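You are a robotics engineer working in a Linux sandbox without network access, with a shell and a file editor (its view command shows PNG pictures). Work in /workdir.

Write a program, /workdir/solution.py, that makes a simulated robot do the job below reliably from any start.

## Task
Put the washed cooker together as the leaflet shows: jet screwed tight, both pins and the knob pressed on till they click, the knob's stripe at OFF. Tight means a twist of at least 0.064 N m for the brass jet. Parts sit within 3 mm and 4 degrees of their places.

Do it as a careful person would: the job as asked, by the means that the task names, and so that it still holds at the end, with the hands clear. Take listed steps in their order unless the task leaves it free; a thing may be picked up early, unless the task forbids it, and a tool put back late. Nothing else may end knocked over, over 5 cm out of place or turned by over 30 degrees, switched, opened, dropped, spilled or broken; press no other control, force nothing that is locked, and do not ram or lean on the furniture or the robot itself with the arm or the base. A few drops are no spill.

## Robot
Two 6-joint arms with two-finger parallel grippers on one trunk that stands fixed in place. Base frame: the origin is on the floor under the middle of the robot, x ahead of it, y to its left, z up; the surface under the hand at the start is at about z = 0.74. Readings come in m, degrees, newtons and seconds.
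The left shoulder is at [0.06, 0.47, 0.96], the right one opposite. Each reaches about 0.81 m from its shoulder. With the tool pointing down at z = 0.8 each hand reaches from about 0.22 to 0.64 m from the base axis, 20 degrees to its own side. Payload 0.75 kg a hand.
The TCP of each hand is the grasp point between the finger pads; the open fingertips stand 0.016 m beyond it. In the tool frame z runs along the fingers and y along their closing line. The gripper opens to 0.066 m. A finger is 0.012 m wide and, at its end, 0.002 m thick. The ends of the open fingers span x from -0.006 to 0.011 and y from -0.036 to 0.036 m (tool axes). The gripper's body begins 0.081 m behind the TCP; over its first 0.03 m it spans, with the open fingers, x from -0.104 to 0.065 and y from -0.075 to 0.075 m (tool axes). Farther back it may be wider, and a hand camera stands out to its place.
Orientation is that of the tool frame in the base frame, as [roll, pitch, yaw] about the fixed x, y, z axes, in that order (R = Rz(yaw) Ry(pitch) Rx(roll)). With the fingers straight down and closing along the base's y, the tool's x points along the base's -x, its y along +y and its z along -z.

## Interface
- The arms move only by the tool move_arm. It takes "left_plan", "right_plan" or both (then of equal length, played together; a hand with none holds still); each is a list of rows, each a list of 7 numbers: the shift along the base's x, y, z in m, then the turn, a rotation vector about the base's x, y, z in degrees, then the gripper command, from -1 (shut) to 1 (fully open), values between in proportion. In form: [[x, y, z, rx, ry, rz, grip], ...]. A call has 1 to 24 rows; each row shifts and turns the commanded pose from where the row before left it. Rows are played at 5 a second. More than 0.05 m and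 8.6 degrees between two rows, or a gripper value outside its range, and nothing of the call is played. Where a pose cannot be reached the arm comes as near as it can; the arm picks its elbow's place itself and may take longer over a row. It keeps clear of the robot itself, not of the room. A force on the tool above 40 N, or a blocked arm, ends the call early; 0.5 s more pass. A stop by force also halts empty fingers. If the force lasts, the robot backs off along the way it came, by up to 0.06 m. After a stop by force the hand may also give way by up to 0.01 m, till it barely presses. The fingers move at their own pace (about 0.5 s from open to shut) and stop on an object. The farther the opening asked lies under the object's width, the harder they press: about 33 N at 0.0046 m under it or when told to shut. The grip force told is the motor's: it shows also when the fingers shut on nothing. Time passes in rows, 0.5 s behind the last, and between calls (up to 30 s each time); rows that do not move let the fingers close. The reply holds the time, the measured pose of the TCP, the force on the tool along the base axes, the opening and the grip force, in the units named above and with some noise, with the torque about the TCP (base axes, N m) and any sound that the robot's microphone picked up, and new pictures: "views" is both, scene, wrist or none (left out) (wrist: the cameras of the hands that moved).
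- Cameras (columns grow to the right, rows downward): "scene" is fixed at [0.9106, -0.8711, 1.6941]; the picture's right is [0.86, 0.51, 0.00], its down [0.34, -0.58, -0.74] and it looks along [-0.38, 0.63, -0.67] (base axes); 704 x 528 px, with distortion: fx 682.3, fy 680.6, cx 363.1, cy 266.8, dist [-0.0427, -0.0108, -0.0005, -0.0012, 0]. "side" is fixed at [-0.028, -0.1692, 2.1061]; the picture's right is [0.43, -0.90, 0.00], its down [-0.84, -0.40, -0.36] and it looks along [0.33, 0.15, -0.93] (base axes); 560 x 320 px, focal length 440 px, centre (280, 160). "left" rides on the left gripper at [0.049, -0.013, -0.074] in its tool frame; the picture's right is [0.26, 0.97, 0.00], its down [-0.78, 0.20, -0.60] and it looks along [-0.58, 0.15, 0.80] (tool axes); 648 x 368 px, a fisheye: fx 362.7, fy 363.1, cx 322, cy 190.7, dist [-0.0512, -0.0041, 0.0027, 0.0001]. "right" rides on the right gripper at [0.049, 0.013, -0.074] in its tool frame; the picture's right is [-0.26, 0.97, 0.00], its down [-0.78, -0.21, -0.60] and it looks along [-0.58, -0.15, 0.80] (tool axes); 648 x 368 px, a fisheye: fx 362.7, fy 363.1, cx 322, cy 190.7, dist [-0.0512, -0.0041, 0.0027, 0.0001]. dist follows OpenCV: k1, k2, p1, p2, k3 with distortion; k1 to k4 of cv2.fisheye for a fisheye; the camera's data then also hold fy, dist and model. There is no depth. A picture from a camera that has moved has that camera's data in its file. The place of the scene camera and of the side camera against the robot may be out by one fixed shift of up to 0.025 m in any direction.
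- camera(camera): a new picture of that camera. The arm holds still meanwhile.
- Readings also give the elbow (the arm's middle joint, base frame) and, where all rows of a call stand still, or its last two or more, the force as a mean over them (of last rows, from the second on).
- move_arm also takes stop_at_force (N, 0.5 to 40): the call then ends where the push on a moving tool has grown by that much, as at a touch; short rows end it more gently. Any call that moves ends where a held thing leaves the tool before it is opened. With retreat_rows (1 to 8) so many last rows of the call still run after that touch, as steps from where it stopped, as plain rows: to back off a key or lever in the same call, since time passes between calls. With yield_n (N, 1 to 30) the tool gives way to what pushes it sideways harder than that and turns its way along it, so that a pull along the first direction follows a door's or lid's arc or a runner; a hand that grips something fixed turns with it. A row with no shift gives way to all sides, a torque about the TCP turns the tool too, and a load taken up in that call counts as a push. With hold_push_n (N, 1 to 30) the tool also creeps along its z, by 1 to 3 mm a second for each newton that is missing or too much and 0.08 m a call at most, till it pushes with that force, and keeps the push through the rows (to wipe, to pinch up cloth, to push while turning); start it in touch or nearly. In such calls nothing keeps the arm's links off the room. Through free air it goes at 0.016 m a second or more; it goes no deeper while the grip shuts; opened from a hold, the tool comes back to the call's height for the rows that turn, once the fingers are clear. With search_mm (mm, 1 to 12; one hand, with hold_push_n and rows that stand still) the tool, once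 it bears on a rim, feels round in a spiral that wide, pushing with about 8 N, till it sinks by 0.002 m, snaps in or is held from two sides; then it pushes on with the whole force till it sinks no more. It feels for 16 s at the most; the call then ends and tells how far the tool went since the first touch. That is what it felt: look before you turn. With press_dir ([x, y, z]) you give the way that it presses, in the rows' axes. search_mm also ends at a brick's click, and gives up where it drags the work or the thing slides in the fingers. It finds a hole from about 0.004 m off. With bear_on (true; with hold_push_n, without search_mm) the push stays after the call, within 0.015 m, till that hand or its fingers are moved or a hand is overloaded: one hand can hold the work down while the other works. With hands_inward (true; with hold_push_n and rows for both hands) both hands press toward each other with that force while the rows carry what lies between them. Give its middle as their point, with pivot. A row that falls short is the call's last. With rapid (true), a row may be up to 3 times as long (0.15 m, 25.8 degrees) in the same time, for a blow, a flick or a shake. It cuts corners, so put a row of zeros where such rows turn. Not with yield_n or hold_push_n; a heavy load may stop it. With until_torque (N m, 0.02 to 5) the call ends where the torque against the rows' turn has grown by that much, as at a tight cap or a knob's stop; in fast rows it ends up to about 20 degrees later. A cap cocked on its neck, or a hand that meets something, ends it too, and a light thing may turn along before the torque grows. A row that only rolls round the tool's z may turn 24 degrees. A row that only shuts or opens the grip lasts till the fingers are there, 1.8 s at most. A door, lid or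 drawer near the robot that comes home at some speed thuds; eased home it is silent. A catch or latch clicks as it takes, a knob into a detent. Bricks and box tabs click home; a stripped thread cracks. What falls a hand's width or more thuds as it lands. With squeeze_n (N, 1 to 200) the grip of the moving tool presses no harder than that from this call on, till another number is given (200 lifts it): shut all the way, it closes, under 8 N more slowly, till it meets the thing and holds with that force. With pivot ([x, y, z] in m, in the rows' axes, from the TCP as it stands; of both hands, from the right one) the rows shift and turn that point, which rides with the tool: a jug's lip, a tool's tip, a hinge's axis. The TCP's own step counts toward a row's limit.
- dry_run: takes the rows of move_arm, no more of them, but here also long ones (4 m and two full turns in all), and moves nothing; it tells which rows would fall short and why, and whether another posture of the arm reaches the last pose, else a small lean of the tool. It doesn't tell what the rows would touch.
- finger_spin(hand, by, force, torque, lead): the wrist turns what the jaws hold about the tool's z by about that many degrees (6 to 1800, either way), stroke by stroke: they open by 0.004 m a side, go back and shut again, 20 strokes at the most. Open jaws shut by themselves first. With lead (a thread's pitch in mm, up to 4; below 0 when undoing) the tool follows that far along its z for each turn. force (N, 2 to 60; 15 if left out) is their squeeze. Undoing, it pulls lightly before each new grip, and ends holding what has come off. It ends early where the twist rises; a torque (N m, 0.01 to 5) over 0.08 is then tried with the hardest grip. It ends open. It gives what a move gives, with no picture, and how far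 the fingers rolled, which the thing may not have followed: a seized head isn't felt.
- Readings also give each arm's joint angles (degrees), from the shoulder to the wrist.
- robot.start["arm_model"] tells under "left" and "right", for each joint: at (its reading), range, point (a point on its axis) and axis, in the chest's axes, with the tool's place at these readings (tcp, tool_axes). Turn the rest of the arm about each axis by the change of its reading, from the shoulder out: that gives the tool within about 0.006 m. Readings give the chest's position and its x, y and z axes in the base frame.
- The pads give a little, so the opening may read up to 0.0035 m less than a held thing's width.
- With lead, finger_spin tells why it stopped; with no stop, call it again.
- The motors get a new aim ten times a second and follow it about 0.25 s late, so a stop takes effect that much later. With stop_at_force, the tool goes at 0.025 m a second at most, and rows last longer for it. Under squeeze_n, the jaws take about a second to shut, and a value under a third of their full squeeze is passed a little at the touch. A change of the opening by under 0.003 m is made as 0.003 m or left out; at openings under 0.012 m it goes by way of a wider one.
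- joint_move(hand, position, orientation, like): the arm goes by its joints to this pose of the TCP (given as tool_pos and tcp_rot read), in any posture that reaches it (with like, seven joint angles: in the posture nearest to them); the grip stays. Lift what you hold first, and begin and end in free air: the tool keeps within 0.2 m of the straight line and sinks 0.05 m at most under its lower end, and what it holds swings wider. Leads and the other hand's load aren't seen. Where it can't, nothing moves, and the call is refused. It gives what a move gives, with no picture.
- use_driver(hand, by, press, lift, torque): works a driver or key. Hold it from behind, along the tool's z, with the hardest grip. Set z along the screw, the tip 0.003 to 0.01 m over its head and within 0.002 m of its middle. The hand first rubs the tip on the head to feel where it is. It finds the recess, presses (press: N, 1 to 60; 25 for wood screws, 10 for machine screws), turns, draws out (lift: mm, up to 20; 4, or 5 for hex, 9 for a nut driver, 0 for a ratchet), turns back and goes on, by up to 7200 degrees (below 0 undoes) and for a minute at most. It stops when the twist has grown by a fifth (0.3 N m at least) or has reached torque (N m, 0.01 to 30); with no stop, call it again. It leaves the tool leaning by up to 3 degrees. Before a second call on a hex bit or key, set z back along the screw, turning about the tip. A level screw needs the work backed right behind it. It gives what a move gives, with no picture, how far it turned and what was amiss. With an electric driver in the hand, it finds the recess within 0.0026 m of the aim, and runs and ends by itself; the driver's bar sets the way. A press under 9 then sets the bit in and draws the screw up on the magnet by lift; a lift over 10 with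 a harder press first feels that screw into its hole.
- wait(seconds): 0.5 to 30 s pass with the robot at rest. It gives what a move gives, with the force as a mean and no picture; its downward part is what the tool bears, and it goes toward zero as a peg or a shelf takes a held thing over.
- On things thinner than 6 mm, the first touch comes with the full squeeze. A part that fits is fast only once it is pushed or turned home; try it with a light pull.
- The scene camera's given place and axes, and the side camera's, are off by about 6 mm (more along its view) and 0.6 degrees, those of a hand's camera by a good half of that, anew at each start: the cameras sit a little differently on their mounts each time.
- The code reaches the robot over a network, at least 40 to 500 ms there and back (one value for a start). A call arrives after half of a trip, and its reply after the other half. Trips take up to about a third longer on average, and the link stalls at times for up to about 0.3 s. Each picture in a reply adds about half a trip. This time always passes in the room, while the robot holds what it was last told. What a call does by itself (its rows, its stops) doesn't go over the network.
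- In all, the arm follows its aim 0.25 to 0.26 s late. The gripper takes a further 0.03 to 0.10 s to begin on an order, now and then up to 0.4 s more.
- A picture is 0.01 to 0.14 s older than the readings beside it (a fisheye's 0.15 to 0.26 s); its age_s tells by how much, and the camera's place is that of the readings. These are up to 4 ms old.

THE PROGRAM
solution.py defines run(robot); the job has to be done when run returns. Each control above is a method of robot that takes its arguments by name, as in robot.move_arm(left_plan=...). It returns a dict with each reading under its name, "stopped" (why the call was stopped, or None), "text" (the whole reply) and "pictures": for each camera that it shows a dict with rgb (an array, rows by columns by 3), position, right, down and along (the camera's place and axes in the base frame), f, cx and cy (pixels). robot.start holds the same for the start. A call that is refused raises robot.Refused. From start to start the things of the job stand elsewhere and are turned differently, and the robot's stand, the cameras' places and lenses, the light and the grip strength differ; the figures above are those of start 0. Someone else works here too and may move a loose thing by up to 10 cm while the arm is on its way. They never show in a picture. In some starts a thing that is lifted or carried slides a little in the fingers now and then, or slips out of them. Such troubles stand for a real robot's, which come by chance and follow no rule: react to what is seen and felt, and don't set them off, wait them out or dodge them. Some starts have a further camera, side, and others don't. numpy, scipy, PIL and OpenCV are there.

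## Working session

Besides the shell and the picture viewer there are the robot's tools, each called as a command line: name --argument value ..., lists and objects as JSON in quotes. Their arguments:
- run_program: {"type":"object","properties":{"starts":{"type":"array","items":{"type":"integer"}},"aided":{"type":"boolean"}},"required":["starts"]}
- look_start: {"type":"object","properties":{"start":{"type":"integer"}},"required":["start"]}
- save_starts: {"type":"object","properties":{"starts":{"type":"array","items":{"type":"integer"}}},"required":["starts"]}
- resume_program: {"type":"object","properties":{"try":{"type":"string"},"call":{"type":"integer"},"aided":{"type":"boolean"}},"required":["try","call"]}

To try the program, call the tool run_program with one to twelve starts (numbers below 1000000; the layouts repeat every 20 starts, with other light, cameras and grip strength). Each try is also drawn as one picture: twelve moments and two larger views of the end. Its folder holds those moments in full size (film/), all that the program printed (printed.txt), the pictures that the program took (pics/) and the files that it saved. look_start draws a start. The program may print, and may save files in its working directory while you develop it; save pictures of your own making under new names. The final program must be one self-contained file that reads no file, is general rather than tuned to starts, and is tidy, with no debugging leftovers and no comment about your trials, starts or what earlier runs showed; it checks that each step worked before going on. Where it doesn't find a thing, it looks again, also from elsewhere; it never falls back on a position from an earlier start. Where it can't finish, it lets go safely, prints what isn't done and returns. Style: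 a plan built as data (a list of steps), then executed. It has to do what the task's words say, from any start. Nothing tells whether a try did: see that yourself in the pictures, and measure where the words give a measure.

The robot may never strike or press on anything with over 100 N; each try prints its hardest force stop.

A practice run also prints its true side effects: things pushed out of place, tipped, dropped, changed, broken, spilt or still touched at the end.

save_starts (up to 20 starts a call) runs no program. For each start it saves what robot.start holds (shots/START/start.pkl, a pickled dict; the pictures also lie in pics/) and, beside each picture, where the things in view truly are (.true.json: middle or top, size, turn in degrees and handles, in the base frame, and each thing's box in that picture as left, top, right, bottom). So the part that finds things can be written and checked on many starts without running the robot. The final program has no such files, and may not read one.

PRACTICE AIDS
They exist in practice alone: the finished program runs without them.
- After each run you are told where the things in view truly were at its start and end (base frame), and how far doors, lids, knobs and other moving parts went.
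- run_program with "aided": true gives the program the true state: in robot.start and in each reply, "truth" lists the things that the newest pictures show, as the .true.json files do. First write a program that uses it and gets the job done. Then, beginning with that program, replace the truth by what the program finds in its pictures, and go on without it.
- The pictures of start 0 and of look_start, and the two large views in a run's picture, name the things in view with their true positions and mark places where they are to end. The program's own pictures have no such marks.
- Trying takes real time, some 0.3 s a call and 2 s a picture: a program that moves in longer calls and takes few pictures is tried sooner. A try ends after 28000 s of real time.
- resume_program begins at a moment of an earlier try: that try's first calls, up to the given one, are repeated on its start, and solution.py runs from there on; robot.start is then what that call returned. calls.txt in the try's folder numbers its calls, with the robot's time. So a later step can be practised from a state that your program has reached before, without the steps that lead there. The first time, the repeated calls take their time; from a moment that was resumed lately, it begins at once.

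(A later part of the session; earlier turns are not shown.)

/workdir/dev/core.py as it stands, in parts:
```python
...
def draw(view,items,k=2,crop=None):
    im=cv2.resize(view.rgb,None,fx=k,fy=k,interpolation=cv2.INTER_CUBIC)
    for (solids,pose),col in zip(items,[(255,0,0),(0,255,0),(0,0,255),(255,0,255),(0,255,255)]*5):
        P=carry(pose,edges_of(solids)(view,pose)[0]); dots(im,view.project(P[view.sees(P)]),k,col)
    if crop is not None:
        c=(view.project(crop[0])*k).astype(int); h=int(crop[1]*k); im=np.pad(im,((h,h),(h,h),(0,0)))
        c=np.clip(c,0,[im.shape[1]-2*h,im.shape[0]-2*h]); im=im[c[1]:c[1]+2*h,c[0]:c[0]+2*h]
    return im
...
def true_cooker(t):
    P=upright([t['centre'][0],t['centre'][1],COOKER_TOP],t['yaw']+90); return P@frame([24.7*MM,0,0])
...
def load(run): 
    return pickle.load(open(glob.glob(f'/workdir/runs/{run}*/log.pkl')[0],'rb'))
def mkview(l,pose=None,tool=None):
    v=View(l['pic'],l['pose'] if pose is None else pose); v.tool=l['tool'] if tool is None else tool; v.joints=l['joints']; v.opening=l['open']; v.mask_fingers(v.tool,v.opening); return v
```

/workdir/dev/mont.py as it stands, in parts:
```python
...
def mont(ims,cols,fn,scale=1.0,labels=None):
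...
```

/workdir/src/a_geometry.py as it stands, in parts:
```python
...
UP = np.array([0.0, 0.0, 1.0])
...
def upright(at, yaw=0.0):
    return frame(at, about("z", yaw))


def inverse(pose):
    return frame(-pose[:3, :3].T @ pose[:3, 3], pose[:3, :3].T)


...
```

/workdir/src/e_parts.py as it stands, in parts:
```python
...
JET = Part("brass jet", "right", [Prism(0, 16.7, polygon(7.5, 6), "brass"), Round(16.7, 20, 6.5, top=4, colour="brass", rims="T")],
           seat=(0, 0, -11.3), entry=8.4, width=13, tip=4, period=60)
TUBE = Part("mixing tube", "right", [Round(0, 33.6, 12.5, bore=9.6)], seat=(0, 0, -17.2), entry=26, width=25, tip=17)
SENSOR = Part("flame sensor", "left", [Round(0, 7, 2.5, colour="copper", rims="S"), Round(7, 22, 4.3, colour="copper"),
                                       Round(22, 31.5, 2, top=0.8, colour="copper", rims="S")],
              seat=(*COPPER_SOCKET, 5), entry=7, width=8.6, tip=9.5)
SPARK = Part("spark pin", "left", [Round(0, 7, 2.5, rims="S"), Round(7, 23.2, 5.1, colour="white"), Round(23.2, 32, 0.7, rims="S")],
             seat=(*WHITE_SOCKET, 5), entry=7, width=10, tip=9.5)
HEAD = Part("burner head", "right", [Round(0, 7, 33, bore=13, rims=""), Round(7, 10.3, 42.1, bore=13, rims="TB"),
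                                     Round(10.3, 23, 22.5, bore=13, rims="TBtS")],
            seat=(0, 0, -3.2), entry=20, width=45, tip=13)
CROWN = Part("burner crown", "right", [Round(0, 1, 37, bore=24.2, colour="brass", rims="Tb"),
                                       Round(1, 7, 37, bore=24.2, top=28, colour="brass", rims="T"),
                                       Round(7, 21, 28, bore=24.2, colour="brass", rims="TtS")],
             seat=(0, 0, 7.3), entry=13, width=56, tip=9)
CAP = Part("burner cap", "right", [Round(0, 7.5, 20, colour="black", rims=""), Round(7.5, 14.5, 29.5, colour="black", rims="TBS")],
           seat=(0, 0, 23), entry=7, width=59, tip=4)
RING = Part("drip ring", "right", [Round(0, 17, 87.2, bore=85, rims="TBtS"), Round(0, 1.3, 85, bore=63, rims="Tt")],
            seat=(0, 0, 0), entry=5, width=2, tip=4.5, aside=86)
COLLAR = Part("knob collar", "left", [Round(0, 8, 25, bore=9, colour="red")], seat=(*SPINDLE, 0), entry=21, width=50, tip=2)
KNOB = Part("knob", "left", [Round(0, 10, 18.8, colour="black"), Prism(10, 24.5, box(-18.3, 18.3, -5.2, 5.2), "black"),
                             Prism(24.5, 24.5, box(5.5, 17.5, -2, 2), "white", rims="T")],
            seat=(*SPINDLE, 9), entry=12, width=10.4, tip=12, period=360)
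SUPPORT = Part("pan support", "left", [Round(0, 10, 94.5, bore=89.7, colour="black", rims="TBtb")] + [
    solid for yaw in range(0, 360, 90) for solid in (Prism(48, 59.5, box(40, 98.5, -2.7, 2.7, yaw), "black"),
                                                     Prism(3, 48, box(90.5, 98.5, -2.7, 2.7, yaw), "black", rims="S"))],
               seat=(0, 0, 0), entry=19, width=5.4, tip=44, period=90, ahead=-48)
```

```bash
cd /workdir; cat dev/x0.py dev/x1.py dev/core.py dev/build.sh dev/lay.py dev/show.py dev/z.py dev/shapefit.py dev/mont.py
```

```text
import pickle, time, sys
np.set_printoptions(suppress=True, linewidth=200, precision=1)
SHORT={'spare cooker body':'body','mixing tube':'tube','burner head':'head','brass burner crown':'crown','burner cap':'cap','drip ring':'ring','spare pan support':'supp','knob collar':'collar','brass jet':'jet','spare cooker knob':'knob','spark pin':'spark','flame sensor':'sensor','pin block':'block','pan support tray':'trayL','burner tray':'trayR','cooker leaflet':'leaf'}
TRUTH={}; LOG=[]
_f=open('log.txt','w')
def log(*a): print(*a,file=_f,flush=True)
def note(reply):
    for t in reply.get('truth',[]) or []: TRUTH[SHORT.get(t['name'],t['name'])]=t
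class Spy:
    def __init__(s,r): s.r=r; s.start=r.start; s.Refused=r.Refused; s.n=0; note(r.start)
    def __getattr__(s,k):
        def f(**kw):
            out=getattr(s.r,k)(**kw); s.n+=1; note(out); s.last=out
            if out.get('stopped'): log('  call',s.n,k,'STOP',out['stopped'])
            snd={a:b for a,b in out.items() if 'sound' in a or 'heard' in a}
            if snd: log('  call',s.n,snd)
            return out
        return f
def keep(view,tag,arm,**kw):
    LOG.append(dict(tag=tag,side=arm.side,pic=view.picture,joints=view.joints,tool=view.tool,pose=view.pose,open=view.opening,truth=dict(TRUTH),**kw))
MOVES=[]
_play=Arm.play
def _logged(self,route,push=None,**o):
    r=_play(self,route,push,**o)
    MOVES.append(dict(side=self.side,n=self.robot.n,goal=self.goal,order=self.order,drag=self.drag,joints=self.joints,push=self.push,F=self.force,T=self.torque,open=self.opening,rows=len(route),text=self.reply['text']))
    return r
Arm.play=_logged
def dump(): pickle.dump(LOG,open('log.pkl','wb')); pickle.dump(MOVES,open('moves.pkl','wb'))
def checkpoint(robot,arms,name,**extra):
    st={s:{k:v for k,v in a.__dict__.items() if k not in('robot','chain','survey','reply')} for s,a in arms.items()}
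    sv={s:(a.survey.sightings,a.survey.cooker) for s,a in arms.items() if hasattr(a,'survey')}
    pickle.dump((robot.n,robot.start,st,sv,dict(TRUTH),extra),open(f'cp_{name}.pkl','wb')); log('checkpoint',name,'call',robot.n); print('checkpoint',name,'call',robot.n)
def restore(robot,run,name):
    import glob
    n,start,st,sv,T,extra=pickle.load(open(glob.glob(f'/workdir/runs/{run}*/cp_{name}.pkl')[0],'rb')); robot.n=n; robot.start=start; TRUTH.update(T); arms={}
    for s in st:
        a=arms[s]=Arm.__new__(Arm); a.__dict__.update(st[s]); a.robot=robot; a.chain=Chain(start['arm_model'][s],np.array(start['chest position']))
        if s in sv: a.survey=Survey(a); a.survey.sightings,a.survey.cooker=sv[s]
    return arms,extra
def mm(g): return np.r_[g[:3]*1e3,g[3:]/DEG]
def park(arm):
    s=1 if arm.side=='left' else -1
    arm.move(frame([0.33,s*0.40,0.97],hand_axes(-s*15)))
def setup(robot,sides=('right','left'),verbose=True):
    arms={s:Arm(robot,s) for s in ('right','left')}
    for s in sides:
        arm=arms[s]; park(arms['left' if s=='right' else 'right'])
        arm.move(arm.viewpoint(WORK_PLACE,.3)); vs=[]
        for o in (20,66):
            arm.set_grip(o*MM); vs.append(arm.look()); keep(vs[-1],'fingers',arm)
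        m=arm.mount; arm.mount,sh=fit_mount(vs,arm.mount); log(s,'mount',gap(m,arm.mount)[:3]*1e3,round(sh,2))
        S=arm.survey=Survey(arm)
        for view,fit in S.calibrate():
            keep(view,'cooker',arm,fit=(fit.pose,fit.information,fit.matched,fit.share))
            g=gap(S.cooker,fit.pose); log(s,int(fit.matched),round(fit.share,2),g[:3]*1e3,g[3:]/DEG)
        log('errors',arm.errors[:9]/DEG,arm.errors[9:12]*1e3,arm.errors[12:]/DEG,'chi',np.sqrt((S.misses[:-15].reshape(-1,6)**2).mean(1)))
    LOG.append(dict(tag='calib',cooker={s:arms[s].survey.cooker for s in sides},errors={s:a.errors for s,a in arms.items()},mount={s:a.mount for s,a in arms.items()},n=robot.n))
    return arms
def tcooker():
    t=TRUTH['body']; return upright([*t['centre'][:2],COOKER_TOP],t['yaw']+90)@frame([24.7*MM,0,0])
def tpose(n):
    t=TRUTH[n]; return upright([t['centre'][0],t['centre'][1],t['centre'][2]-t['size'][2]/2],t['yaw']+90)

NAME={'jet':JET,'tube':TUBE,'sensor':SENSOR,'spark':SPARK,'head':HEAD,'crown':CROWN,'cap':CAP,'ring':RING,'collar':COLLAR,'knob':KNOB,'supp':SUPPORT}
def own(arm,n):
    t=TRUTH[n]; return arm.survey.cooker@inverse(tcooker())@upright([*t['centre'][:2],t['foot_top_z'][0]],t['yaw']+90)
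def rel(n):
    t=TRUTH[n]; p=carry(inverse(tcooker()),[*t['centre'][:2],t['foot_top_z'][0]]); return f"{n} truth in cooker {p*1e3} top {(t['foot_top_z'][1]-COOKER_TOP)*1e3:.1f} yaw {t['yaw']-TRUTH['body']['yaw']} tilt {t['tilt']}"
def state(arm,tag=''):
    log(f'  [{arm.robot.n}]',tag,'miss',mm(gap(arm.chain.pose(arm.goal,arm.errors),arm.tool)),'F',arm.force,'T',np.round(arm.torque*100),'open',round(arm.opening*1e3,1),arm.reply[arm.side+'_finger_force'])
DONE=set()
def things(arm,but):
    return [(BODY,arm.survey.cooker)]+[(p.solids,own(arm,m)) for m,p in NAME.items() if m!=but and m in TRUTH]
def xpick(arm,n,lean,azimuth=None,squeeze=200):
    part=NAME[n]; P=own(arm,n); mid=P[:3,3]+UP*part.height/2; arm.grip=min(66*MM,part.width+20*MM)
    az=choose_azimuth(arm,part,P,lean,arm.grip,things(arm,n)) if azimuth is None else azimuth; log(n,'azimuth',az,arm.azimuth(mid))
    pose=arm.viewpoint(mid,.24 if n in('ring','supp') else .17,0,0)
    up=max(pose[2,3],.90); arm.move(shifted(arm.tool,UP*max(0,up-arm.tool[2,3])),shifted(pose,UP*(up-pose[2,3])),pose); arm.rest(); v=arm.look()
    fit=locate([v],part,own(arm,n),8*MM); keep(v,n,arm,at=fit.pose); log(n,'look1',mm(gap(own(arm,n),fit.pose)),round(fit.share,2))
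    if part.period: az=yaw_of(fit.pose)+round((az-yaw_of(fit.pose))/min(part.period,180))*min(part.period,180)
    G=grasp_pose(part,fit.pose[:3,3],az,lean); H=shifted(G,UP*(part.height-part.tip+6*MM))
    arm.move(shifted(H,UP*.025)); arm.settle(H,1*MM); state(arm,'hover'); v2=arm.look()
    fit=fit_shape([v,v2],part.solids,fit.pose,spread(3,3,2,.3,.3,4 if part.period else 0)); keep(v2,n,arm,at=fit.pose); log(n,'look2',mm(gap(own(arm,n),fit.pose)),round(fit.share,2))
    G=grasp_pose(part,fit.pose[:3,3],az,lean); arm.move(G,step=2.5*MM); state(arm,'down')
    v3=arm.look(); f3=fit_shape([v3],part.solids,fit.pose,spread(2,2,2,.3,.3,0)); keep(v3,n,arm,at=f3.pose); log(n,'look3',mm(gap(fit.pose,f3.pose)),round(f3.share,2))
    arm.set_grip(0,squeeze_n=squeeze); arm.rest(4); state(arm,'closed'); held=inverse(arm.tool)@fit.pose; held[1,3]=(inverse(G)@fit.pose)[1,3]
    arm.move(shifted(G,UP*.03),step=8*MM); arm.move(shifted(G,UP*(.865-fit.pose[2,3]))); arm.rest(); state(arm,'lifted')
    v4=arm.look(); keep(v4,n+' held',arm,held=held); f4=fit_shape([v4],part.solids,arm.tool@held,spread(1,1,1,2,2,2 if part.period else 0)); log(n,'held',mm(gap(arm.tool@held,f4.pose)),round(f4.share,2),'truth',mm(gap(arm.tool@held,own(arm,n)))[:3],TRUTH[n]['tilt'])
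    return held
def over(arm,part,held,height,azimuth,off=(0,0)):
    """tool pose with the held part upright, its foot `height` over its seat"""
    foot=carry(arm.survey.cooker,part.seat)+[off[0],off[1],height]; G=inverse(held)
    return upright(foot,azimuth-heading(G[:3,1])+90)@G
def down(n): return np.array([0,0,-n,0,0,0.])
def foot(arm,part,held):
    seat=carry(arm.survey.cooker,part.seat); return about('z',arm.azimuth(seat)).T@((arm.tool@held)[:3,3]-seat)*1e3
def land(arm,part,held,az,entry,depth=4,need=1.8,capture=.9,tries=12,n=None):
    seat=carry(arm.survey.cooker,part.seat); R=about('z',arm.azimuth(seat))
    arm.settle(over(arm,part,held,(entry+3)*MM,az),.9*MM,3); state(arm,'settled')
    grid=lattice(.25,3,3,0); belief=np.exp(-((grid/[1,.7,1])**2).sum(1)/2)
    for k in range(tries):
        gain=[(belief*np.exp(-((grid-g)**2).sum(1)/capture**2)).sum() for g in grid]; aim=grid[np.argmax(gain)]
        o=(R@(aim-[.4,0,0]))[:2]*MM
        arm.swoop(over(arm,part,held,(entry+.3)*MM,az,o),over(arm,part,held,(entry-depth)*MM,az,o)); f=foot(arm,part,held)
        log('  try',k,'aim',aim[:2],'foot',f,rel(n) if n else '')
        if f[2]<entry-need: return True
        for back in (0,1): belief*=1-.7*np.exp(-(np.linalg.norm((grid-f+[back,0,0])[:,:2],axis=1)/capture)**4)
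        arm.move(over(arm,part,held,(entry+5)*MM,az,o),step=4*MM)
    return False
def xscrew(arm,held,lean,squeeze=10,strokes=50):
    seat=carry(arm.survey.cooker,JET.seat); az=arm.azimuth(seat)
    axis=np.r_[(arm.tool@held)[:2,3],seat[2]+3*MM]
    def at(a): return grasp_pose(JET,axis,az+a,lean)
    h=(arm.tool@held)[2,3]-seat[2]; off=(axis-seat)[:2]
    arm.move(*[over(arm,JET,held,h-1*MM,az+a,off) for a in range(23,-31,-7)],over(arm,JET,held,h-1*MM,az-30,off))
    for k in range(strokes):
        arm.grip=24*MM; arm.play([arm.goal]*2+arm.route([at(a) for a in np.linspace(-30,30,10)[1:]],25*MM)); y0=TRUTH['jet']['yaw']; m=mm(gap(at(30),arm.tool))[:3]
        arm.grip=0; arm.rest(3,squeeze_n=squeeze); o=[arm.opening]; T=[]; F=[]
        for a in (30,0):
            arm.move(*[at(a-b) for b in (6,12,18,24,30)]); o.append(arm.opening); T.append(arm.torque[2]*100); F.append(arm.reply['right_finger_force'])
        log(k,arm.robot.n,'back',m,'open',np.array(o)*1e3,'T',np.round(T),F,'turned',wrap(TRUTH['jet']['yaw']-y0),TRUTH['jet']['foot_top_z'],'miss',mm(gap(at(-30),arm.tool)))
        if max(o[1:])>13.9*MM and k>10: return at
def xlean(arm,n,az=None):
    part=NAME[n]; seat=carry(arm.survey.cooker,part.seat); az=arm.azimuth(seat) if az is None else az
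    return next(l for l in range(0,50,2) if all(arm.reaches(grasp_pose(part,seat+h*UP,az,l)) for h in (0,.05)))
def xhover(arm,n,held,az=None,clear=12):
    part=NAME[n]; seat=carry(arm.survey.cooker,part.seat); az=arm.azimuth(seat) if az is None else az
    H=over(arm,part,held,part.entry+clear*MM,az); up=max(0,COOKER_TOP+.05-(H@held)[2,3])
    arm.move(shifted(H,UP*up)); arm.move(H,step=10*MM); arm.rest(); v=arm.look(); keep(v,n+' hover',arm,held=held)
    f4=fit_shape([v],part.solids,arm.tool@held,spread(1,1,1,2,2,2 if part.period else 0)); log(n,'held',mm(gap(arm.tool@held,f4.pose)),round(f4.share,2),'truth',mm(gap(arm.tool@held,own(arm,n)))[:3],TRUTH[n]['tilt'])
    v.blockers=[(part.solids,arm.tool@held)]
    fit=fit_shape([v],COOKER,arm.survey.cooker,spread(4,4,1,.3,.3,1),(8,6,4,3,2,2)); log('cooker refit',mm(gap(arm.survey.cooker,fit.pose)),int(fit.matched),round(fit.share,2))
    if fit.share>.4: arm.survey.cooker=upright([*fit.pose[:2,3],COOKER_TOP],yaw_of(fit.pose))
    return az
def xlower(arm,n,held,az,heights,o=(0,0)):
    part=NAME[n]
    for h in heights:
        arm.move(over(arm,part,held,h*MM,az,o),step=1.5*MM); log('   h',h,'foot',foot(arm,part,held),'F',arm.force,rel(n),round(arm.opening*1e3,1))
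def xrelease(arm,n):
    part=NAME[n]; arm.set_grip(min(66*MM,part.width+14*MM)); log('released',rel(n)); arm.move(shifted(arm.tool,UP*.05),step=8*MM); arm.rest(); keep(arm.look(),n+' done',arm); log('left',rel(n),TRUTH['body']['centre'])
def resight(arm):
    arm.move(shifted(arm.tool,UP*max(0,.9-arm.tool[2,3]))); arm.move(arm.viewpoint(arm.survey.cooker[:3,3],.22)); arm.rest(); v=arm.look()
    fit=fit_shape([v],COOKER,arm.survey.cooker,spread(6,6,1,.3,.3,2),(12,10,8,6,4,3,2,2)); log('cooker resight',mm(gap(arm.survey.cooker,fit.pose)),int(fit.matched),round(fit.share,2))
    arm.survey.cooker=upright([*fit.pose[:2,3],COOKER_TOP],yaw_of(fit.pose))
def heard(arm):
    return [l for l in arm.reply['text'].split('\n') if not l.startswith(('left','right','chest','t:'))]

def run(robot):
    robot=Spy(robot)
    try:
        arms=setup(robot)
        for side in ('left','right'):
            arm=arms[side]; s=1 if side=='left' else -1; park(arms['left' if s<0 else 'right'])
            for x,y in ((.42,.24),(.42,.42),(.60,.42),(.60,.24)):
                arm.move(arm.viewpoint(np.array([x,s*y,TABLE]),.36,-9)); arm.rest(); keep(arm.look(),'survey',arm)
            for n,part in NAME.items():
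                if part.side==side and n in TRUTH:
                    P=own(arm,n); pose=arm.viewpoint(P[:3,3]+UP*part.height/2,.26 if n in('ring','supp') else .18)
                    if pose is None: log('no viewpoint',n); continue
                    arm.move(shifted(pose,UP*.03),pose); arm.rest(); keep(arm.look(),n,arm)
    finally: dump()
import glob,sys,pickle
sys.path.insert(0,'/workdir/dev')
for _f in sorted(glob.glob('/workdir/src/*.py')): exec(compile(open(_f).read(),_f,'exec'))
from mont import mont
from lay import truth,short
np.set_printoptions(suppress=True,linewidth=200,precision=2)
def dots(im,px,k,col=(255,0,0),r=.7):
    for p in px:
        if np.all(abs(p)<2000): cv2.circle(im,tuple(int(a) for a in ((p+.5)*k-.5)*16),int(16*r),col,-1,cv2.LINE_AA,4)
def draw(view,items,k=2,crop=None):
    im=cv2.resize(view.rgb,None,fx=k,fy=k,interpolation=cv2.INTER_CUBIC)
    for (solids,pose),col in zip(items,[(255,0,0),(0,255,0),(0,0,255),(255,0,255),(0,255,255)]*5):
        P=carry(pose,edges_of(solids)(view,pose)[0]); dots(im,view.project(P[view.sees(P)]),k,col)
    if crop is not None:
        c=(view.project(crop[0])*k).astype(int); h=int(crop[1]*k); im=np.pad(im,((h,h),(h,h),(0,0)))
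        c=np.clip(c,0,[im.shape[1]-2*h,im.shape[0]-2*h]); im=im[c[1]:c[1]+2*h,c[0]:c[0]+2*h]
    return im
def told(pic): return frame(pic['position'],squared_up([pic[k] for k in ("right", "down", "along")]).T)
def true_cooker(t):
    P=upright([t['centre'][0],t['centre'][1],COOKER_TOP],t['yaw']+90); return P@frame([24.7*MM,0,0])
class FakeArm:
    def __init__(s,side,start=0):
        d=pickle.load(open(f'/workdir/shots/{start%20}/start.pkl','rb')); s.side=side
        s.chain=Chain(d['arm_model'][side],np.array(d['chest position'])); s.errors=np.zeros(15)
def load(run): 
    return pickle.load(open(glob.glob(f'/workdir/runs/{run}*/log.pkl')[0],'rb'))
def mkview(l,pose=None,tool=None):
    v=View(l['pic'],l['pose'] if pose is None else pose); v.tool=l['tool'] if tool is None else tool; v.joints=l['joints']; v.opening=l['open']; v.mask_fingers(v.tool,v.opening); return v
#!/bin/bash
# build.sh [experiment file]: concatenates src/*.py (and the experiment, whose run() wins) into solution.py
cd /workdir; cat src/*.py $1 > solution.py; python3 -m py_compile solution.py && wc -l solution.py
import pickle,cv2,numpy as np,json
short={'spare cooker body':'body','mixing tube':'tube','burner head':'head','brass burner crown':'crown','burner cap':'cap','drip ring':'ring','spare pan support':'supp','knob collar':'collar','brass jet':'jet','spare cooker knob':'knob','spark pin':'spark','flame sensor':'sensor','pin block':'block','pan support tray':'trayL','burner tray':'trayR','cooker leaflet':'leaf'}
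def truth(s):
    T={}
    for c in ['scene','left','right','side']:
        try:
            for t in json.load(open(f'/workdir/shots/{s}/pics/000_{c}.true.json'))['things']: T[short.get(t['name'],t['name'])]=t
        except FileNotFoundError: pass
    return T
if __name__=='__main__':
  for grp,ref in ((['body','trayR','trayL','leaf'],None),(['head','crown','cap','jet','tube','ring'],'trayR'),(['block','spark','sensor','knob','collar','supp'],'trayL')):
    print(grp)
    for s in range(20):
        T=truth(s); o=f'{s:2d} '
        for n in grp:
            if n not in T: o+=' '*20; continue
            c=np.array(T[n]['centre']); y=T[n]['yaw']
            if ref:
                a=np.radians(T[ref]['yaw']+90); d=c-T[ref]['centre']
                c=np.array([d[0]*np.cos(a)+d[1]*np.sin(a),-d[0]*np.sin(a)+d[1]*np.cos(a),c[2]])
            o+=f'|{c[0]*1000:4.0f} {c[1]*1000:4.0f} {c[2]*1000:3.0f} {y:4.0f} '
        print(o)
  print(set(n for s in range(20) for n in truth(s)))
  for n in short.values(): print(n,set(tuple(truth(s)[n]['size']) for s in range(20) if n in truth(s)))
from core import *
NAME={'jet':JET,'tube':TUBE,'sensor':SENSOR,'spark':SPARK,'head':HEAD,'crown':CROWN,'cap':CAP,'ring':RING,'collar':COLLAR,'knob':KNOB,'supp':SUPPORT}
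L=[l for l in load(sys.argv[1]) if 'pic' in l and l['tag'] not in('cooker','fingers')]
if len(sys.argv)>2: L=eval('L['+sys.argv[2]+']')
ims=[]
for l in L:
    v=mkview(l); v.rgb=(255*(v.rgb/np.percentile(v.rgb,99.5)).clip(0,1)**.75).astype(np.uint8); n=l['tag'].split()[0]
    items=[(NAME[n].solids,v.tool@l['held'])] if 'held' in l and n in NAME else []
    ims.append(draw(v,items,1.4)[0:400,170:730][::-1,::-1])
mont(ims,min(4,len(ims)),'/workdir/tmp/a.png',.8,labels=[l['tag'] for l in L])
from core import *
NAME={'jet':JET,'tube':TUBE,'sensor':SENSOR,'spark':SPARK,'head':HEAD,'crown':CROWN,'cap':CAP,'ring':RING,'collar':COLLAR,'knob':KNOB,'supp':SUPPORT}
L=[l for l in load(sys.argv[1]) if 'pic' in l and l['tag'] not in('cooker','fingers')]
L=[L[int(i)] for i in sys.argv[2].split(',')]; h=int(sys.argv[3]) if len(sys.argv)>3 else 70
ims=[]
for l in L:
    v=mkview(l); v.rgb=(255*(v.rgb/np.percentile(v.rgb,99.5)).clip(0,1)**.75).astype(np.uint8); n=l['tag'].split()[0]
    items=[(NAME[n].solids,v.tool@l['held'])] if 'held' in l and n in NAME else []
    items+=[(NAME[n].solids,l['at'])] if 'at' in l else []
    items+=[(COOKER,l['cooker'])] if 'cooker' in l else []
    c=l['at'][:3,3]+.01*UP if 'at' in l else carry(v.tool,[0.003,0,.018])
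    ims.append(draw(v,items,300/h,(c,h))[::-1,::-1])
mont(ims,min(3,len(ims)),'/workdir/tmp/a.png',.8,labels=[l['tag'] for l in L])
from core import *
np.set_printoptions(precision=1)
def recal(L,start):
    arms={s:FakeArm(s,start) for s in ('right','left')}; out={}; C=[l for l in L if l['tag']=='calib'][0]
    for s,a in arms.items():
        S=Survey(a); a.mount=C['mount'][s]
        for l in L:
            if l['tag']=='cooker' and l['side']==s: S.add(mkview(l),Fit(l['fit'][0],information=l['fit'][1]))
        a.cooker=getattr(S,'cooker')
    return arms
def view_of(l,arms):
    a=arms[l['side']]; T=a.chain.pose(l['joints'],a.errors); return mkview(l,T@a.mount,T)
SH=dict(
head=(lambda p:[Round(0,p[0],30,rims=''),Round(p[0],p[1],p[2],rims='TB'),Round(p[1],p[3],p[2],top=p[4],bore=p[5],rims='b'),Round(p[3],p[6],p[4],bore=p[5],rims='TBtS')],[6,9,42,12,22.5,13,23]),
crown=(lambda p:[Round(0,p[0],p[1],bore=p[4],rims='Tb'),Round(p[0],p[2],p[1],top=p[3],bore=p[4],rims='T'),Round(p[2],p[5],p[3],bore=p[4],rims='TtS')],[1.5,37,9,28,24,21]),
cap=(lambda p:[Round(0,p[0],p[1],rims='BS'),Round(p[0],p[2],p[3],rims='TBS')],[7,22,15,29.5]),
jet=(lambda p:[Prism(0,p[0],polygon(p[1],6)@about('z',p[4]*10)[:2,:2].T),Prism(p[2],p[2],polygon(p[3],6)@about('z',p[4]*10)[:2,:2].T,rims='T')],[16,7.5,20,4,0]),
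tube=(lambda p:[Round(0,p[0],p[1],bore=p[2])],[34,12.5,10]),
ring=(lambda p:[Round(0,p[0],p[1],bore=p[2],rims='TBtS'),Round(0,p[3],p[2],bore=p[4],rims='Tt')],[18,87,85,2,64]),
spark=(lambda p:[Round(7,p[0],p[1]),Round(p[0],p[2],p[3],rims='S')],[24,5,32,.7]),
sensor=(lambda p:[Round(7,p[0],p[1]),Round(p[0],p[2],p[3],top=p[4],rims='S')],[24,4.5,32,2,1.2]),
knob=(lambda p:[Round(0,p[0],p[1]),Prism(p[0],p[2],box(-p[3],p[3],-p[4],p[4])),Prism(p[2],p[2],box(p[5],p[6],-p[7],p[7]),rims='T')],[11,19,25,18,5,4,17,1.8]),
collar=(lambda p:[Round(0,p[0],p[1],bore=p[2])],[9,25,9]),
supp=(lambda p:[Round(0,p[0],p[1],bore=p[2],rims='TBtb')]+[s for a in (0,90,180,270) for s in (Prism(p[3],p[4],box(p[5],p[6],-p[7],p[7],a)),Prism(p[9],p[3],box(p[8],p[6],-p[7],p[7],a),rims='S'))],[7,95,89,48,60,40,99,2.5,89,0]))
def tpose(t): return upright([t['centre'][0],t['centre'][1],t['foot_top_z'][0]],t['yaw']+90)
def locate(vs,solids,P):
    sh=lattice(1.5*MM,25*MM,25*MM,0); sc=0
    for v in vs:
        p,w=outline(solids,P,v.eye,2*MM); sc=sc+v.scan(carry(P,p),w@P[:3,:3].T,sh,2.)
    return max([fit_shape(vs,solids,shifted(P,sh[k]),spread(3,3,.4,.2,.2,3)) for k in peaks(sh,sc,.003,3)],key=lambda f:f.matched)
def score(vs,solids,P):
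    tot=0;n=0
    for v in vs:
        f=fit_shape([v],solids,P,spread(.3,.3,.2,.1,.1,.3),(3,2)); tot+=f.matched; n+=f.expected
    return tot/max(n,1)
if __name__=='__main__':
  L=load('012'); arms=recal(L,0); T=truth(0); ims=[]
  for n in sys.argv[1:]:
    vs=[view_of(l,arms) for l in L if l['tag']==n]; f,p=SH[n]; p=np.array(p,float); a=arms['right' if n in 'head crown cap jet tube ring' else 'left']
    P=a.cooker@inverse(true_cooker(T['body']))@tpose(T[n]); P=upright([*P[:2,3],T[n]['foot_top_z'][0]],yaw_of(P)); fit=locate(vs,f(p),P); Q=fit.pose; best=score(vs,f(p),Q)
    for st in (2,1,1,.5,.5,.25):
        for i in range(len(p)):
            for d in (st,-st):
                q=p.copy(); q[i]+=d
                if q[i]<=0 and n!='jet': continue
                s=score(vs,f(q),Q)
                if s>best: best,p=s,q
        Q=fit_shape(vs,f(p),upright(Q[:3,3],yaw_of(Q)),spread(3,3,.4,.2,.2,3),(3,2,2)).pose; best=score(vs,f(p),Q)
    g=gap(P,Q); print(n,p,round(best,2),g[:3]*1e3,g[3:]/DEG)
    for v in vs:
        v.rgb=(255*(v.rgb/v.rgb.max())**.7).astype(np.uint8); h=max(T[n]['size'])*.62*363/np.linalg.norm(v.eye-Q[:3,3])+4; k=190/h
        ims.append(draw(v,[(f(p),Q)],k,(carry(Q,[0,0,T[n]['size'][2]/2]),h)))
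  mont(ims,6,'../tmp/a.png',.8)
import pickle,sys,cv2,numpy as np
def mont(ims,cols,fn,scale=1.0,labels=None):
    ims=[cv2.resize(i,None,fx=scale,fy=scale,interpolation=cv2.INTER_CUBIC if scale>1 else cv2.INTER_AREA) if scale!=1 else i.copy() for i in ims]
    H=max(i.shape[0] for i in ims); W=max(i.shape[1] for i in ims)
    out=np.zeros((H*((len(ims)+cols-1)//cols),W*cols,3),np.uint8)
    for k,i in enumerate(ims):
        i=np.ascontiguousarray(i)
        if labels is not None: cv2.putText(i,str(labels[k]),(3,14),0,.5,(255,0,255),1,cv2.LINE_AA)
        out[k//cols*H:k//cols*H+i.shape[0],k%cols*W:k%cols*W+i.shape[1]]=i
    cv2.imwrite(fn,out[...,::-1])
```

View /workdir/start0/pics/000_scene.png

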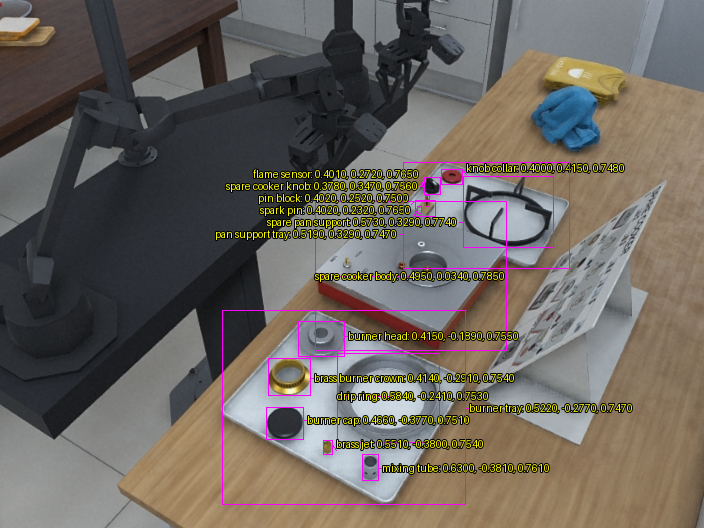

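```bash
cd /workdir/dev; cat > s1.py <<'E'
from core import *
ims=[];lab=[]
for r in sys.argv[1:]:
    L=load(r)
    for l in L:
        if l['tag']=='survey': ims.append(l['pic']['rgb'][::-1,::-1]); lab.append(r+l['side'])
mont(ims,4,'../tmp/a.png',.75,labels=lab)
E
python3 s1.py 028_start17 028_start5; python3 lay.py
```

```text
['body', 'trayR', 'trayL', 'leaf']
 0 | 495   34 785  -93 | 522 -277 747  -91 | 519  329 747  -89                     
 1 | 490   25 785  -90 | 516 -278 747  -91 | 494  327 747  -88                     
 2 | 410  -58 785  -90 | 408 -378 747  -89 | 402  240 747  -89 | 704 -139 873  -85 
 3 | 450  -29 785  -88 | 448 -339 747  -88 | 456  277 747  -88                     
 4 | 480   24 785  -88 | 516 -274 747  -90 | 511  314 747  -90                     
 5 | 510  -20 785  -90 | 510 -330 747 -102 | 501  291 747  -90                     
 6 | 468  -12 785  -89 | 445 -335 747  -86 | 449  286 747  -88                     
 7 | 436  -15 785  -93 | 454 -336 747  -88 | 437  284 747  -90                     
 8 | 456  -25 785  -94 | 460 -330 747  -90 | 455  307 747  -84 | 767   80 873  -91 
 9 | 431  -29 785  -92 | 410 -330 747  -90 | 413  281 747  -88 | 718  -49 873  -92 
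10 | 408   28 785  -88 | 418 -285 747  -90 | 418  335 747  -89 | 715  110 873  -87 
11 | 436   29 785  -94 | 461 -290 747  -88 | 450  342 747  -90 | 745   91 873  -89 
12 | 465   70 785  -89 | 456 -240 747  -87 | 462  368 747  -93                     
13 | 491  -70 785  -90 | 503 -388 747  -88 | 497  226 747  -94                     
14 | 472  -22 785  -89 | 439 -338 747  -89 | 449  287 747  -91                     
15 | 442   35 785  -88 | 451 -285 747  -85 | 449  333 747  -88                     
16 | 442   25 785  -91 | 467 -285 747  -90 | 438  337 747  -90                     
17 | 471  -24 785  -86 | 460 -330 747  -90 | 454  296 747  -83                     
18 | 477   28 785   -3 | 460 -280 747  -90 | 446  351 747  -85                     
19 | 477   38 785  -92 | 510 -280 747  -90 | 516  339 747  -91                     
['head', 'crown', 'cap', 'jet', 'tube', 'ring']
 0 |-109   86 755  -91 |-108  -16 754  -91 | -54 -101 751  -91 |  31 -102 754   89 | 110 -102 761  -91 |  61   37 753  -91 
 1 |-109   85 755  -91 |-108  -17 754  -91 | -54 -102 751  -91 |  31 -103 754   89 | 143  -99 761   32 |  61   36 753  -91 
 2 |-107   87 755  -89 |-108  -15 754  -89 | -55 -101 751  -89 |  30 -103 754   91 | 110 -103 761  -89 |  63   36 753  -89 
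 3 |-108   86 755  -88 |-109  -16 754  -88 | -56 -101 751  -88 |  29 -103 754   92 | 122 -104 761 -129 |  61   36 753  -88 
 4 |-108   86 755  -90 |-108  -16 754  -90 | -55 -101 751  -90 |  30 -103 754   90 | 110 -103 761  -90 |  62   36 753  -90 
 5 |-108   86 755 -102 |-108  -16 754 -102 | -55 -101 751 -102 |  30 -103 754   78 | 258  -48 757  168 |  62   36 753 -102 
 6 |-107   87 755  -86 |-107  -15 754  -86 | -55 -100 751  -86 |  30 -103 754   94 | 127 -109 761   63 |  63   36 753  -86 
 7 |-108   85 755  -88 |-108  -16 754  -88 | -55 -101 751  -88 |  30 -103 754   92 | 110 -103 761  -88 |  62   36 753  -88 
 8 |-108   86 755  -90 |-108  -16 754  -90 | -55 -101 751  -90 |  30 -103 754   90 | 110 -103 761  -90 |  62   36 753  -90 
 9 |-108   86 755  -90 |-108  -16 754  -90 | -55 -101 751  -90 |  30 -103 754   90 |  77  -97 761    0 |  62   36 753  -90 
10 |-108   86 755  -90 |-108  -16 754  -90 | -56 -101 751  -90 |  29 -103 754   90 | 109 -103 761  -90 |  62   36 753  -90 
11 |-108   87 755  -88 |-109  -15 754  -88 | -56 -100 751  -88 |  29 -103 754   92 | 109 -103 761  -88 |  62   36 753  -88 
12 |-108   86 755  -87 |-108  -16 754  -87 | -54 -101 751  -87 |  31 -104 754   93 |  97 -103 761    4 |  62   36 753  -87 
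13 |-108   86 755  -88 |-108  -16 754  -88 | -55 -101 751  -88 |  30 -102 754   92 | 111 -102 761  -88 |  62   37 753  -88 
14 |-109   86 755  -89 |-108  -16 754  -89 | -56 -101 751  -89 |  29 -104 754   91 | 109 -103 761  -89 |  62   36 753  -89 
15 |-108   87 755  -85 |-109  -16 754  -85 | -56 -101 751  -85 |  29 -103 754   95 | 108 -104 761  -85 |  61   36 753  -85 
16 |-108   86 755  -90 |-108  -16 754  -90 | -55 -101 751  -90 |  30 -103 754   90 | 110 -103 761  -90 |  62   36 753  -90 
17 |-108   86 755  -90 |-108  -16 754  -90 | -55 -101 751  -90 |  30 -103 754   90 | 200 -107 752   84 |  62   36 753  -90 
18 |-108   86 755  -90 |-108  -16 754  -90 | -55 -101 751  -90 |  30 -103 754   90 | 110 -103 761  -90 |  62   36 753  -90 
19 |-108   86 755  -90 |-108  -16 754  -90 | -55 -101 751  -90 |  30 -103 754   90 | 110 -103 761  -90 |  62   36 753  -90 
['block', 'spark', 'sensor', 'knob', 'collar', 'supp']
 0 |-118  -75 750  -89 |-119  -95 765   91 |-119  -55 765   91 |-141   20 756 -121 |-117   88 748  -89 |  54   -1 774  -89 
 1 |-118  -76 750  -88 |-117  -96 765   92 |-117  -56 765   92 |-118   13 756  -88 |-118   87 748  -88 |  38   28 774   14 
 2 |-118  -74 750  -89 |-118  -94 765   91 |-118  -54 765   91 |-118   15 756  -89 |-117   89 748  -89 |  44   18 774  165 
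 3 |-119  -75 750  -88 |-118  -95 765   92 |-119  -55 765   92 |-119   14 756  -88 |-128   79 748  -20 |  42   12 774   12 
 4 |-118  -75 750  -90 |-118  -95 765   90 |-118  -55 765   90 |-118   14 756  -90 |-113  100 748   69 |  54    0 774  -90 
 5 |-118  -74 750  -90 |-118  -94 765   90 |-118  -54 765   90 |-118   15 756  -90 |-117   89 748  -90 |  45   23 774  102 
 6 |-118  -76 750  -88 |-117  -96 765   92 |-118  -56 765   92 | -82   26 756 -172 |-119   87 748  -88 |  54    0 774  -88 
 7 |-118  -75 750  -90 |-118  -95 765   90 |-118  -55 765   90 |-118   14 756  -90 |-118   88 748  -90 |  26   -7 774   -1 
 8 |-117  -75 750  -84 |-118  -95 765   96 |-117  -55 765   96 |-118   14 756  -84 |-118   88 748  -84 |  53  -27 774 -164 
 9 |-117  -76 750  -88 |-116  -96 765   92 |-117  -56 765   92 |-118   13 756  -88 |-118   87 748  -88 |  54    1 774  -88 
10 |-118  -75 750  -89 |-119  -95 765   91 |-118  -55 765   91 |-142    7 756  160 |-118   88 748  -89 |  54   -1 774  -89 
11 |-118  -76 750  -90 |-117  -96 765   90 |-118  -56 765   90 |-130    5 756  163 |-118   87 748  -90 |  54    0 774  -90 
12 |-118  -74 750  -93 |-118  -94 765   87 |-118  -54 765   87 |-118   15 756  -93 |-131   90 748   33 |  51  -24 774 -170 
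13 |-118  -75 750  -94 |-119  -96 765   86 |-118  -55 765   86 |-118   14 756  -94 |-118   88 748  -94 |  38   27 774   86 
14 |-119  -74 750  -91 |-118  -94 765   89 |-118  -54 765   89 |-118   15 756  -91 |-119   89 748  -91 |  54   -0 774  -91 
15 |-118  -75 750  -88 |-118  -95 765   92 |-118  -55 765   92 |-118   14 756  -88 | -88   99 748  -76 |  54   -1 774  -88 
16 |-117  -76 750  -90 |-117  -96 765   90 |-118  -56 765   90 |-139    8 756   87 |-118   87 748  -90 |  54    0 774  -90 
17 |-118  -75 750  -83 |-118  -95 765   97 |-118  -55 765   97 |-136   17 756 -173 |-107   84 748  -38 |  54   -1 774  -83 
18 |-117  -76 750  -85 |-117  -96 765   95 |-117  -56 765   95 | -88   -5 756   -4 |-111   94 748  -68 |  54    0 774  -85 
19 |-119  -74 750  -91 |-118  -94 765   89 |-118  -54 765   89 |-118   15 756  -91 |-118   89 748  -91 |  54   -0 774  -91 
{'body', 'collar', 'block', 'knob', 'tube', 'head', 'sensor', 'trayL', 'crown', 'trayR', 'supp', 'jet', 'ring', 'leaf', 'cap', 'spark'}
body {(0.276, 0.294, 0.09)}
tube {(0.025, 0.025, 0.034)}
head {(0.084, 0.084, 0.023)}
crown {(0.074, 0.074, 0.021)}
cap {(0.059, 0.059, 0.015)}
ring {(0.174, 0.174, 0.018)}
supp {(0.198, 0.198, 0.06)}
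collar {(0.05, 0.05, 0.009)}
jet {(0.015, 0.015, 0.02)}
knob {(0.038, 0.038, 0.025)}
spark {(0.01, 0.01, 0.032)}
sensor {(0.009, 0.009, 0.032)}
block {(0.068, 0.028, 0.012)}
trayL {(0.26, 0.33, 0.014)}
trayR {(0.28, 0.33, 0.014)}
leaf {(0.42, 0.193, 0.265)}
```

View /workdir/tmp/a.png

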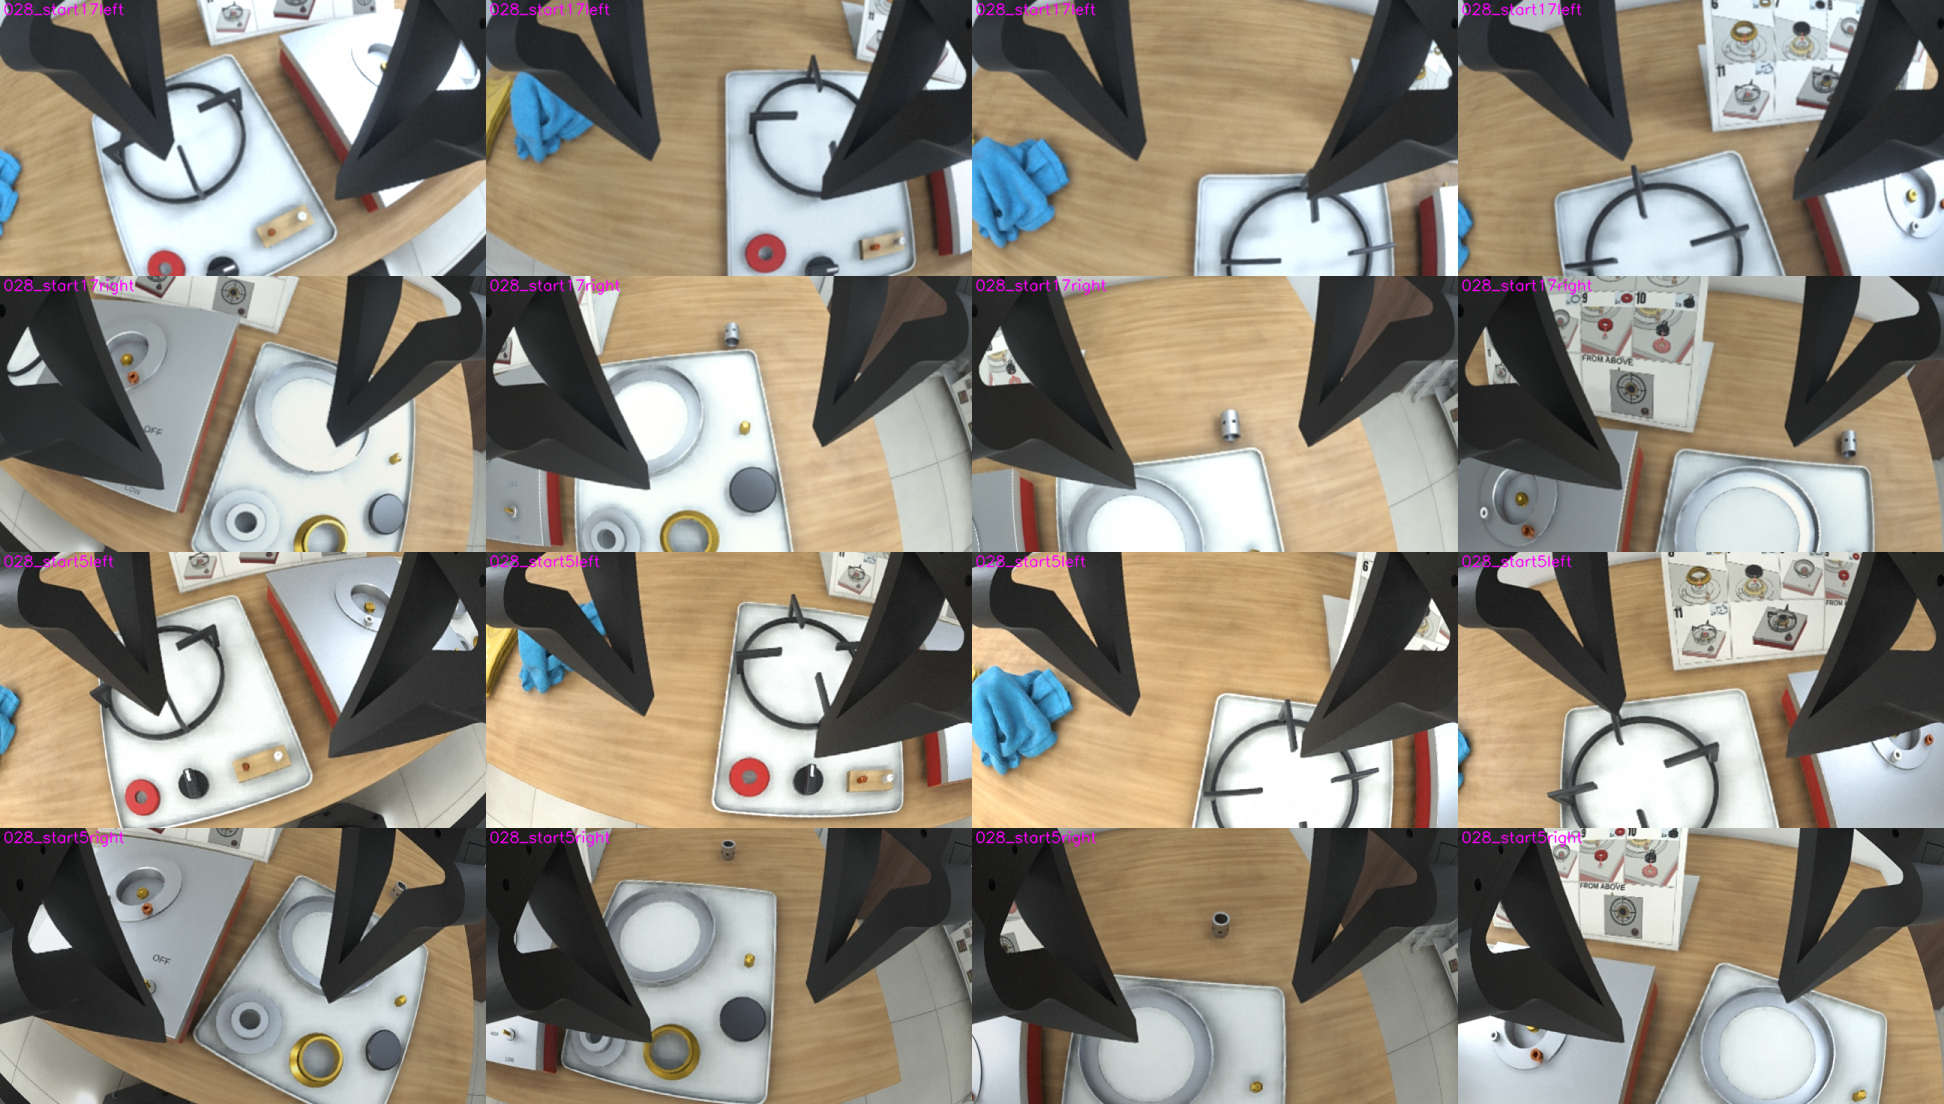

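```bash
cd /workdir/dev; cat > s2.py <<'E'
from core import *
NAME={'jet':JET,'tube':TUBE,'sensor':SENSOR,'spark':SPARK,'head':HEAD,'crown':CROWN,'cap':CAP,'ring':RING,'collar':COLLAR,'knob':KNOB,'supp':SUPPORT}
def ownp(L,l,n):
    C=[x for x in L if x['tag']=='calib'][0]; T=l['truth']; t=T[n]
    return C['cooker'][l['side']]@inverse(true_cooker(T['body']))@upright([*t['centre'][:2],t['foot_top_z'][0]],t['yaw']+90)
if __name__=='__main__':
  ims=[];lab=[]
  for n in sys.argv[1:]:
    for r in ('028_start17','028_start5','028_start13','028_start18'):
        L=load(r)
        for l in L:
            if l['tag']==n:
                v=mkview(l); P=ownp(L,l,n); part=NAME[n]; size=max(l['truth'][n]['size'])
                h=size*.7*363/np.linalg.norm(v.eye-P[:3,3])+8
                v.rgb=(255*(v.rgb/255.)**.8).astype(np.uint8)
                ims.append(draw(v,[],200/h,(P[:3,3]+UP*part.height/2,h))[::-1,::-1]); lab.append(n+r[9:])
  mont(ims,4,'../tmp/a.png',1,labels=lab)
E
python3 s2.py head crown cap collar
```

```text
(no output)
```

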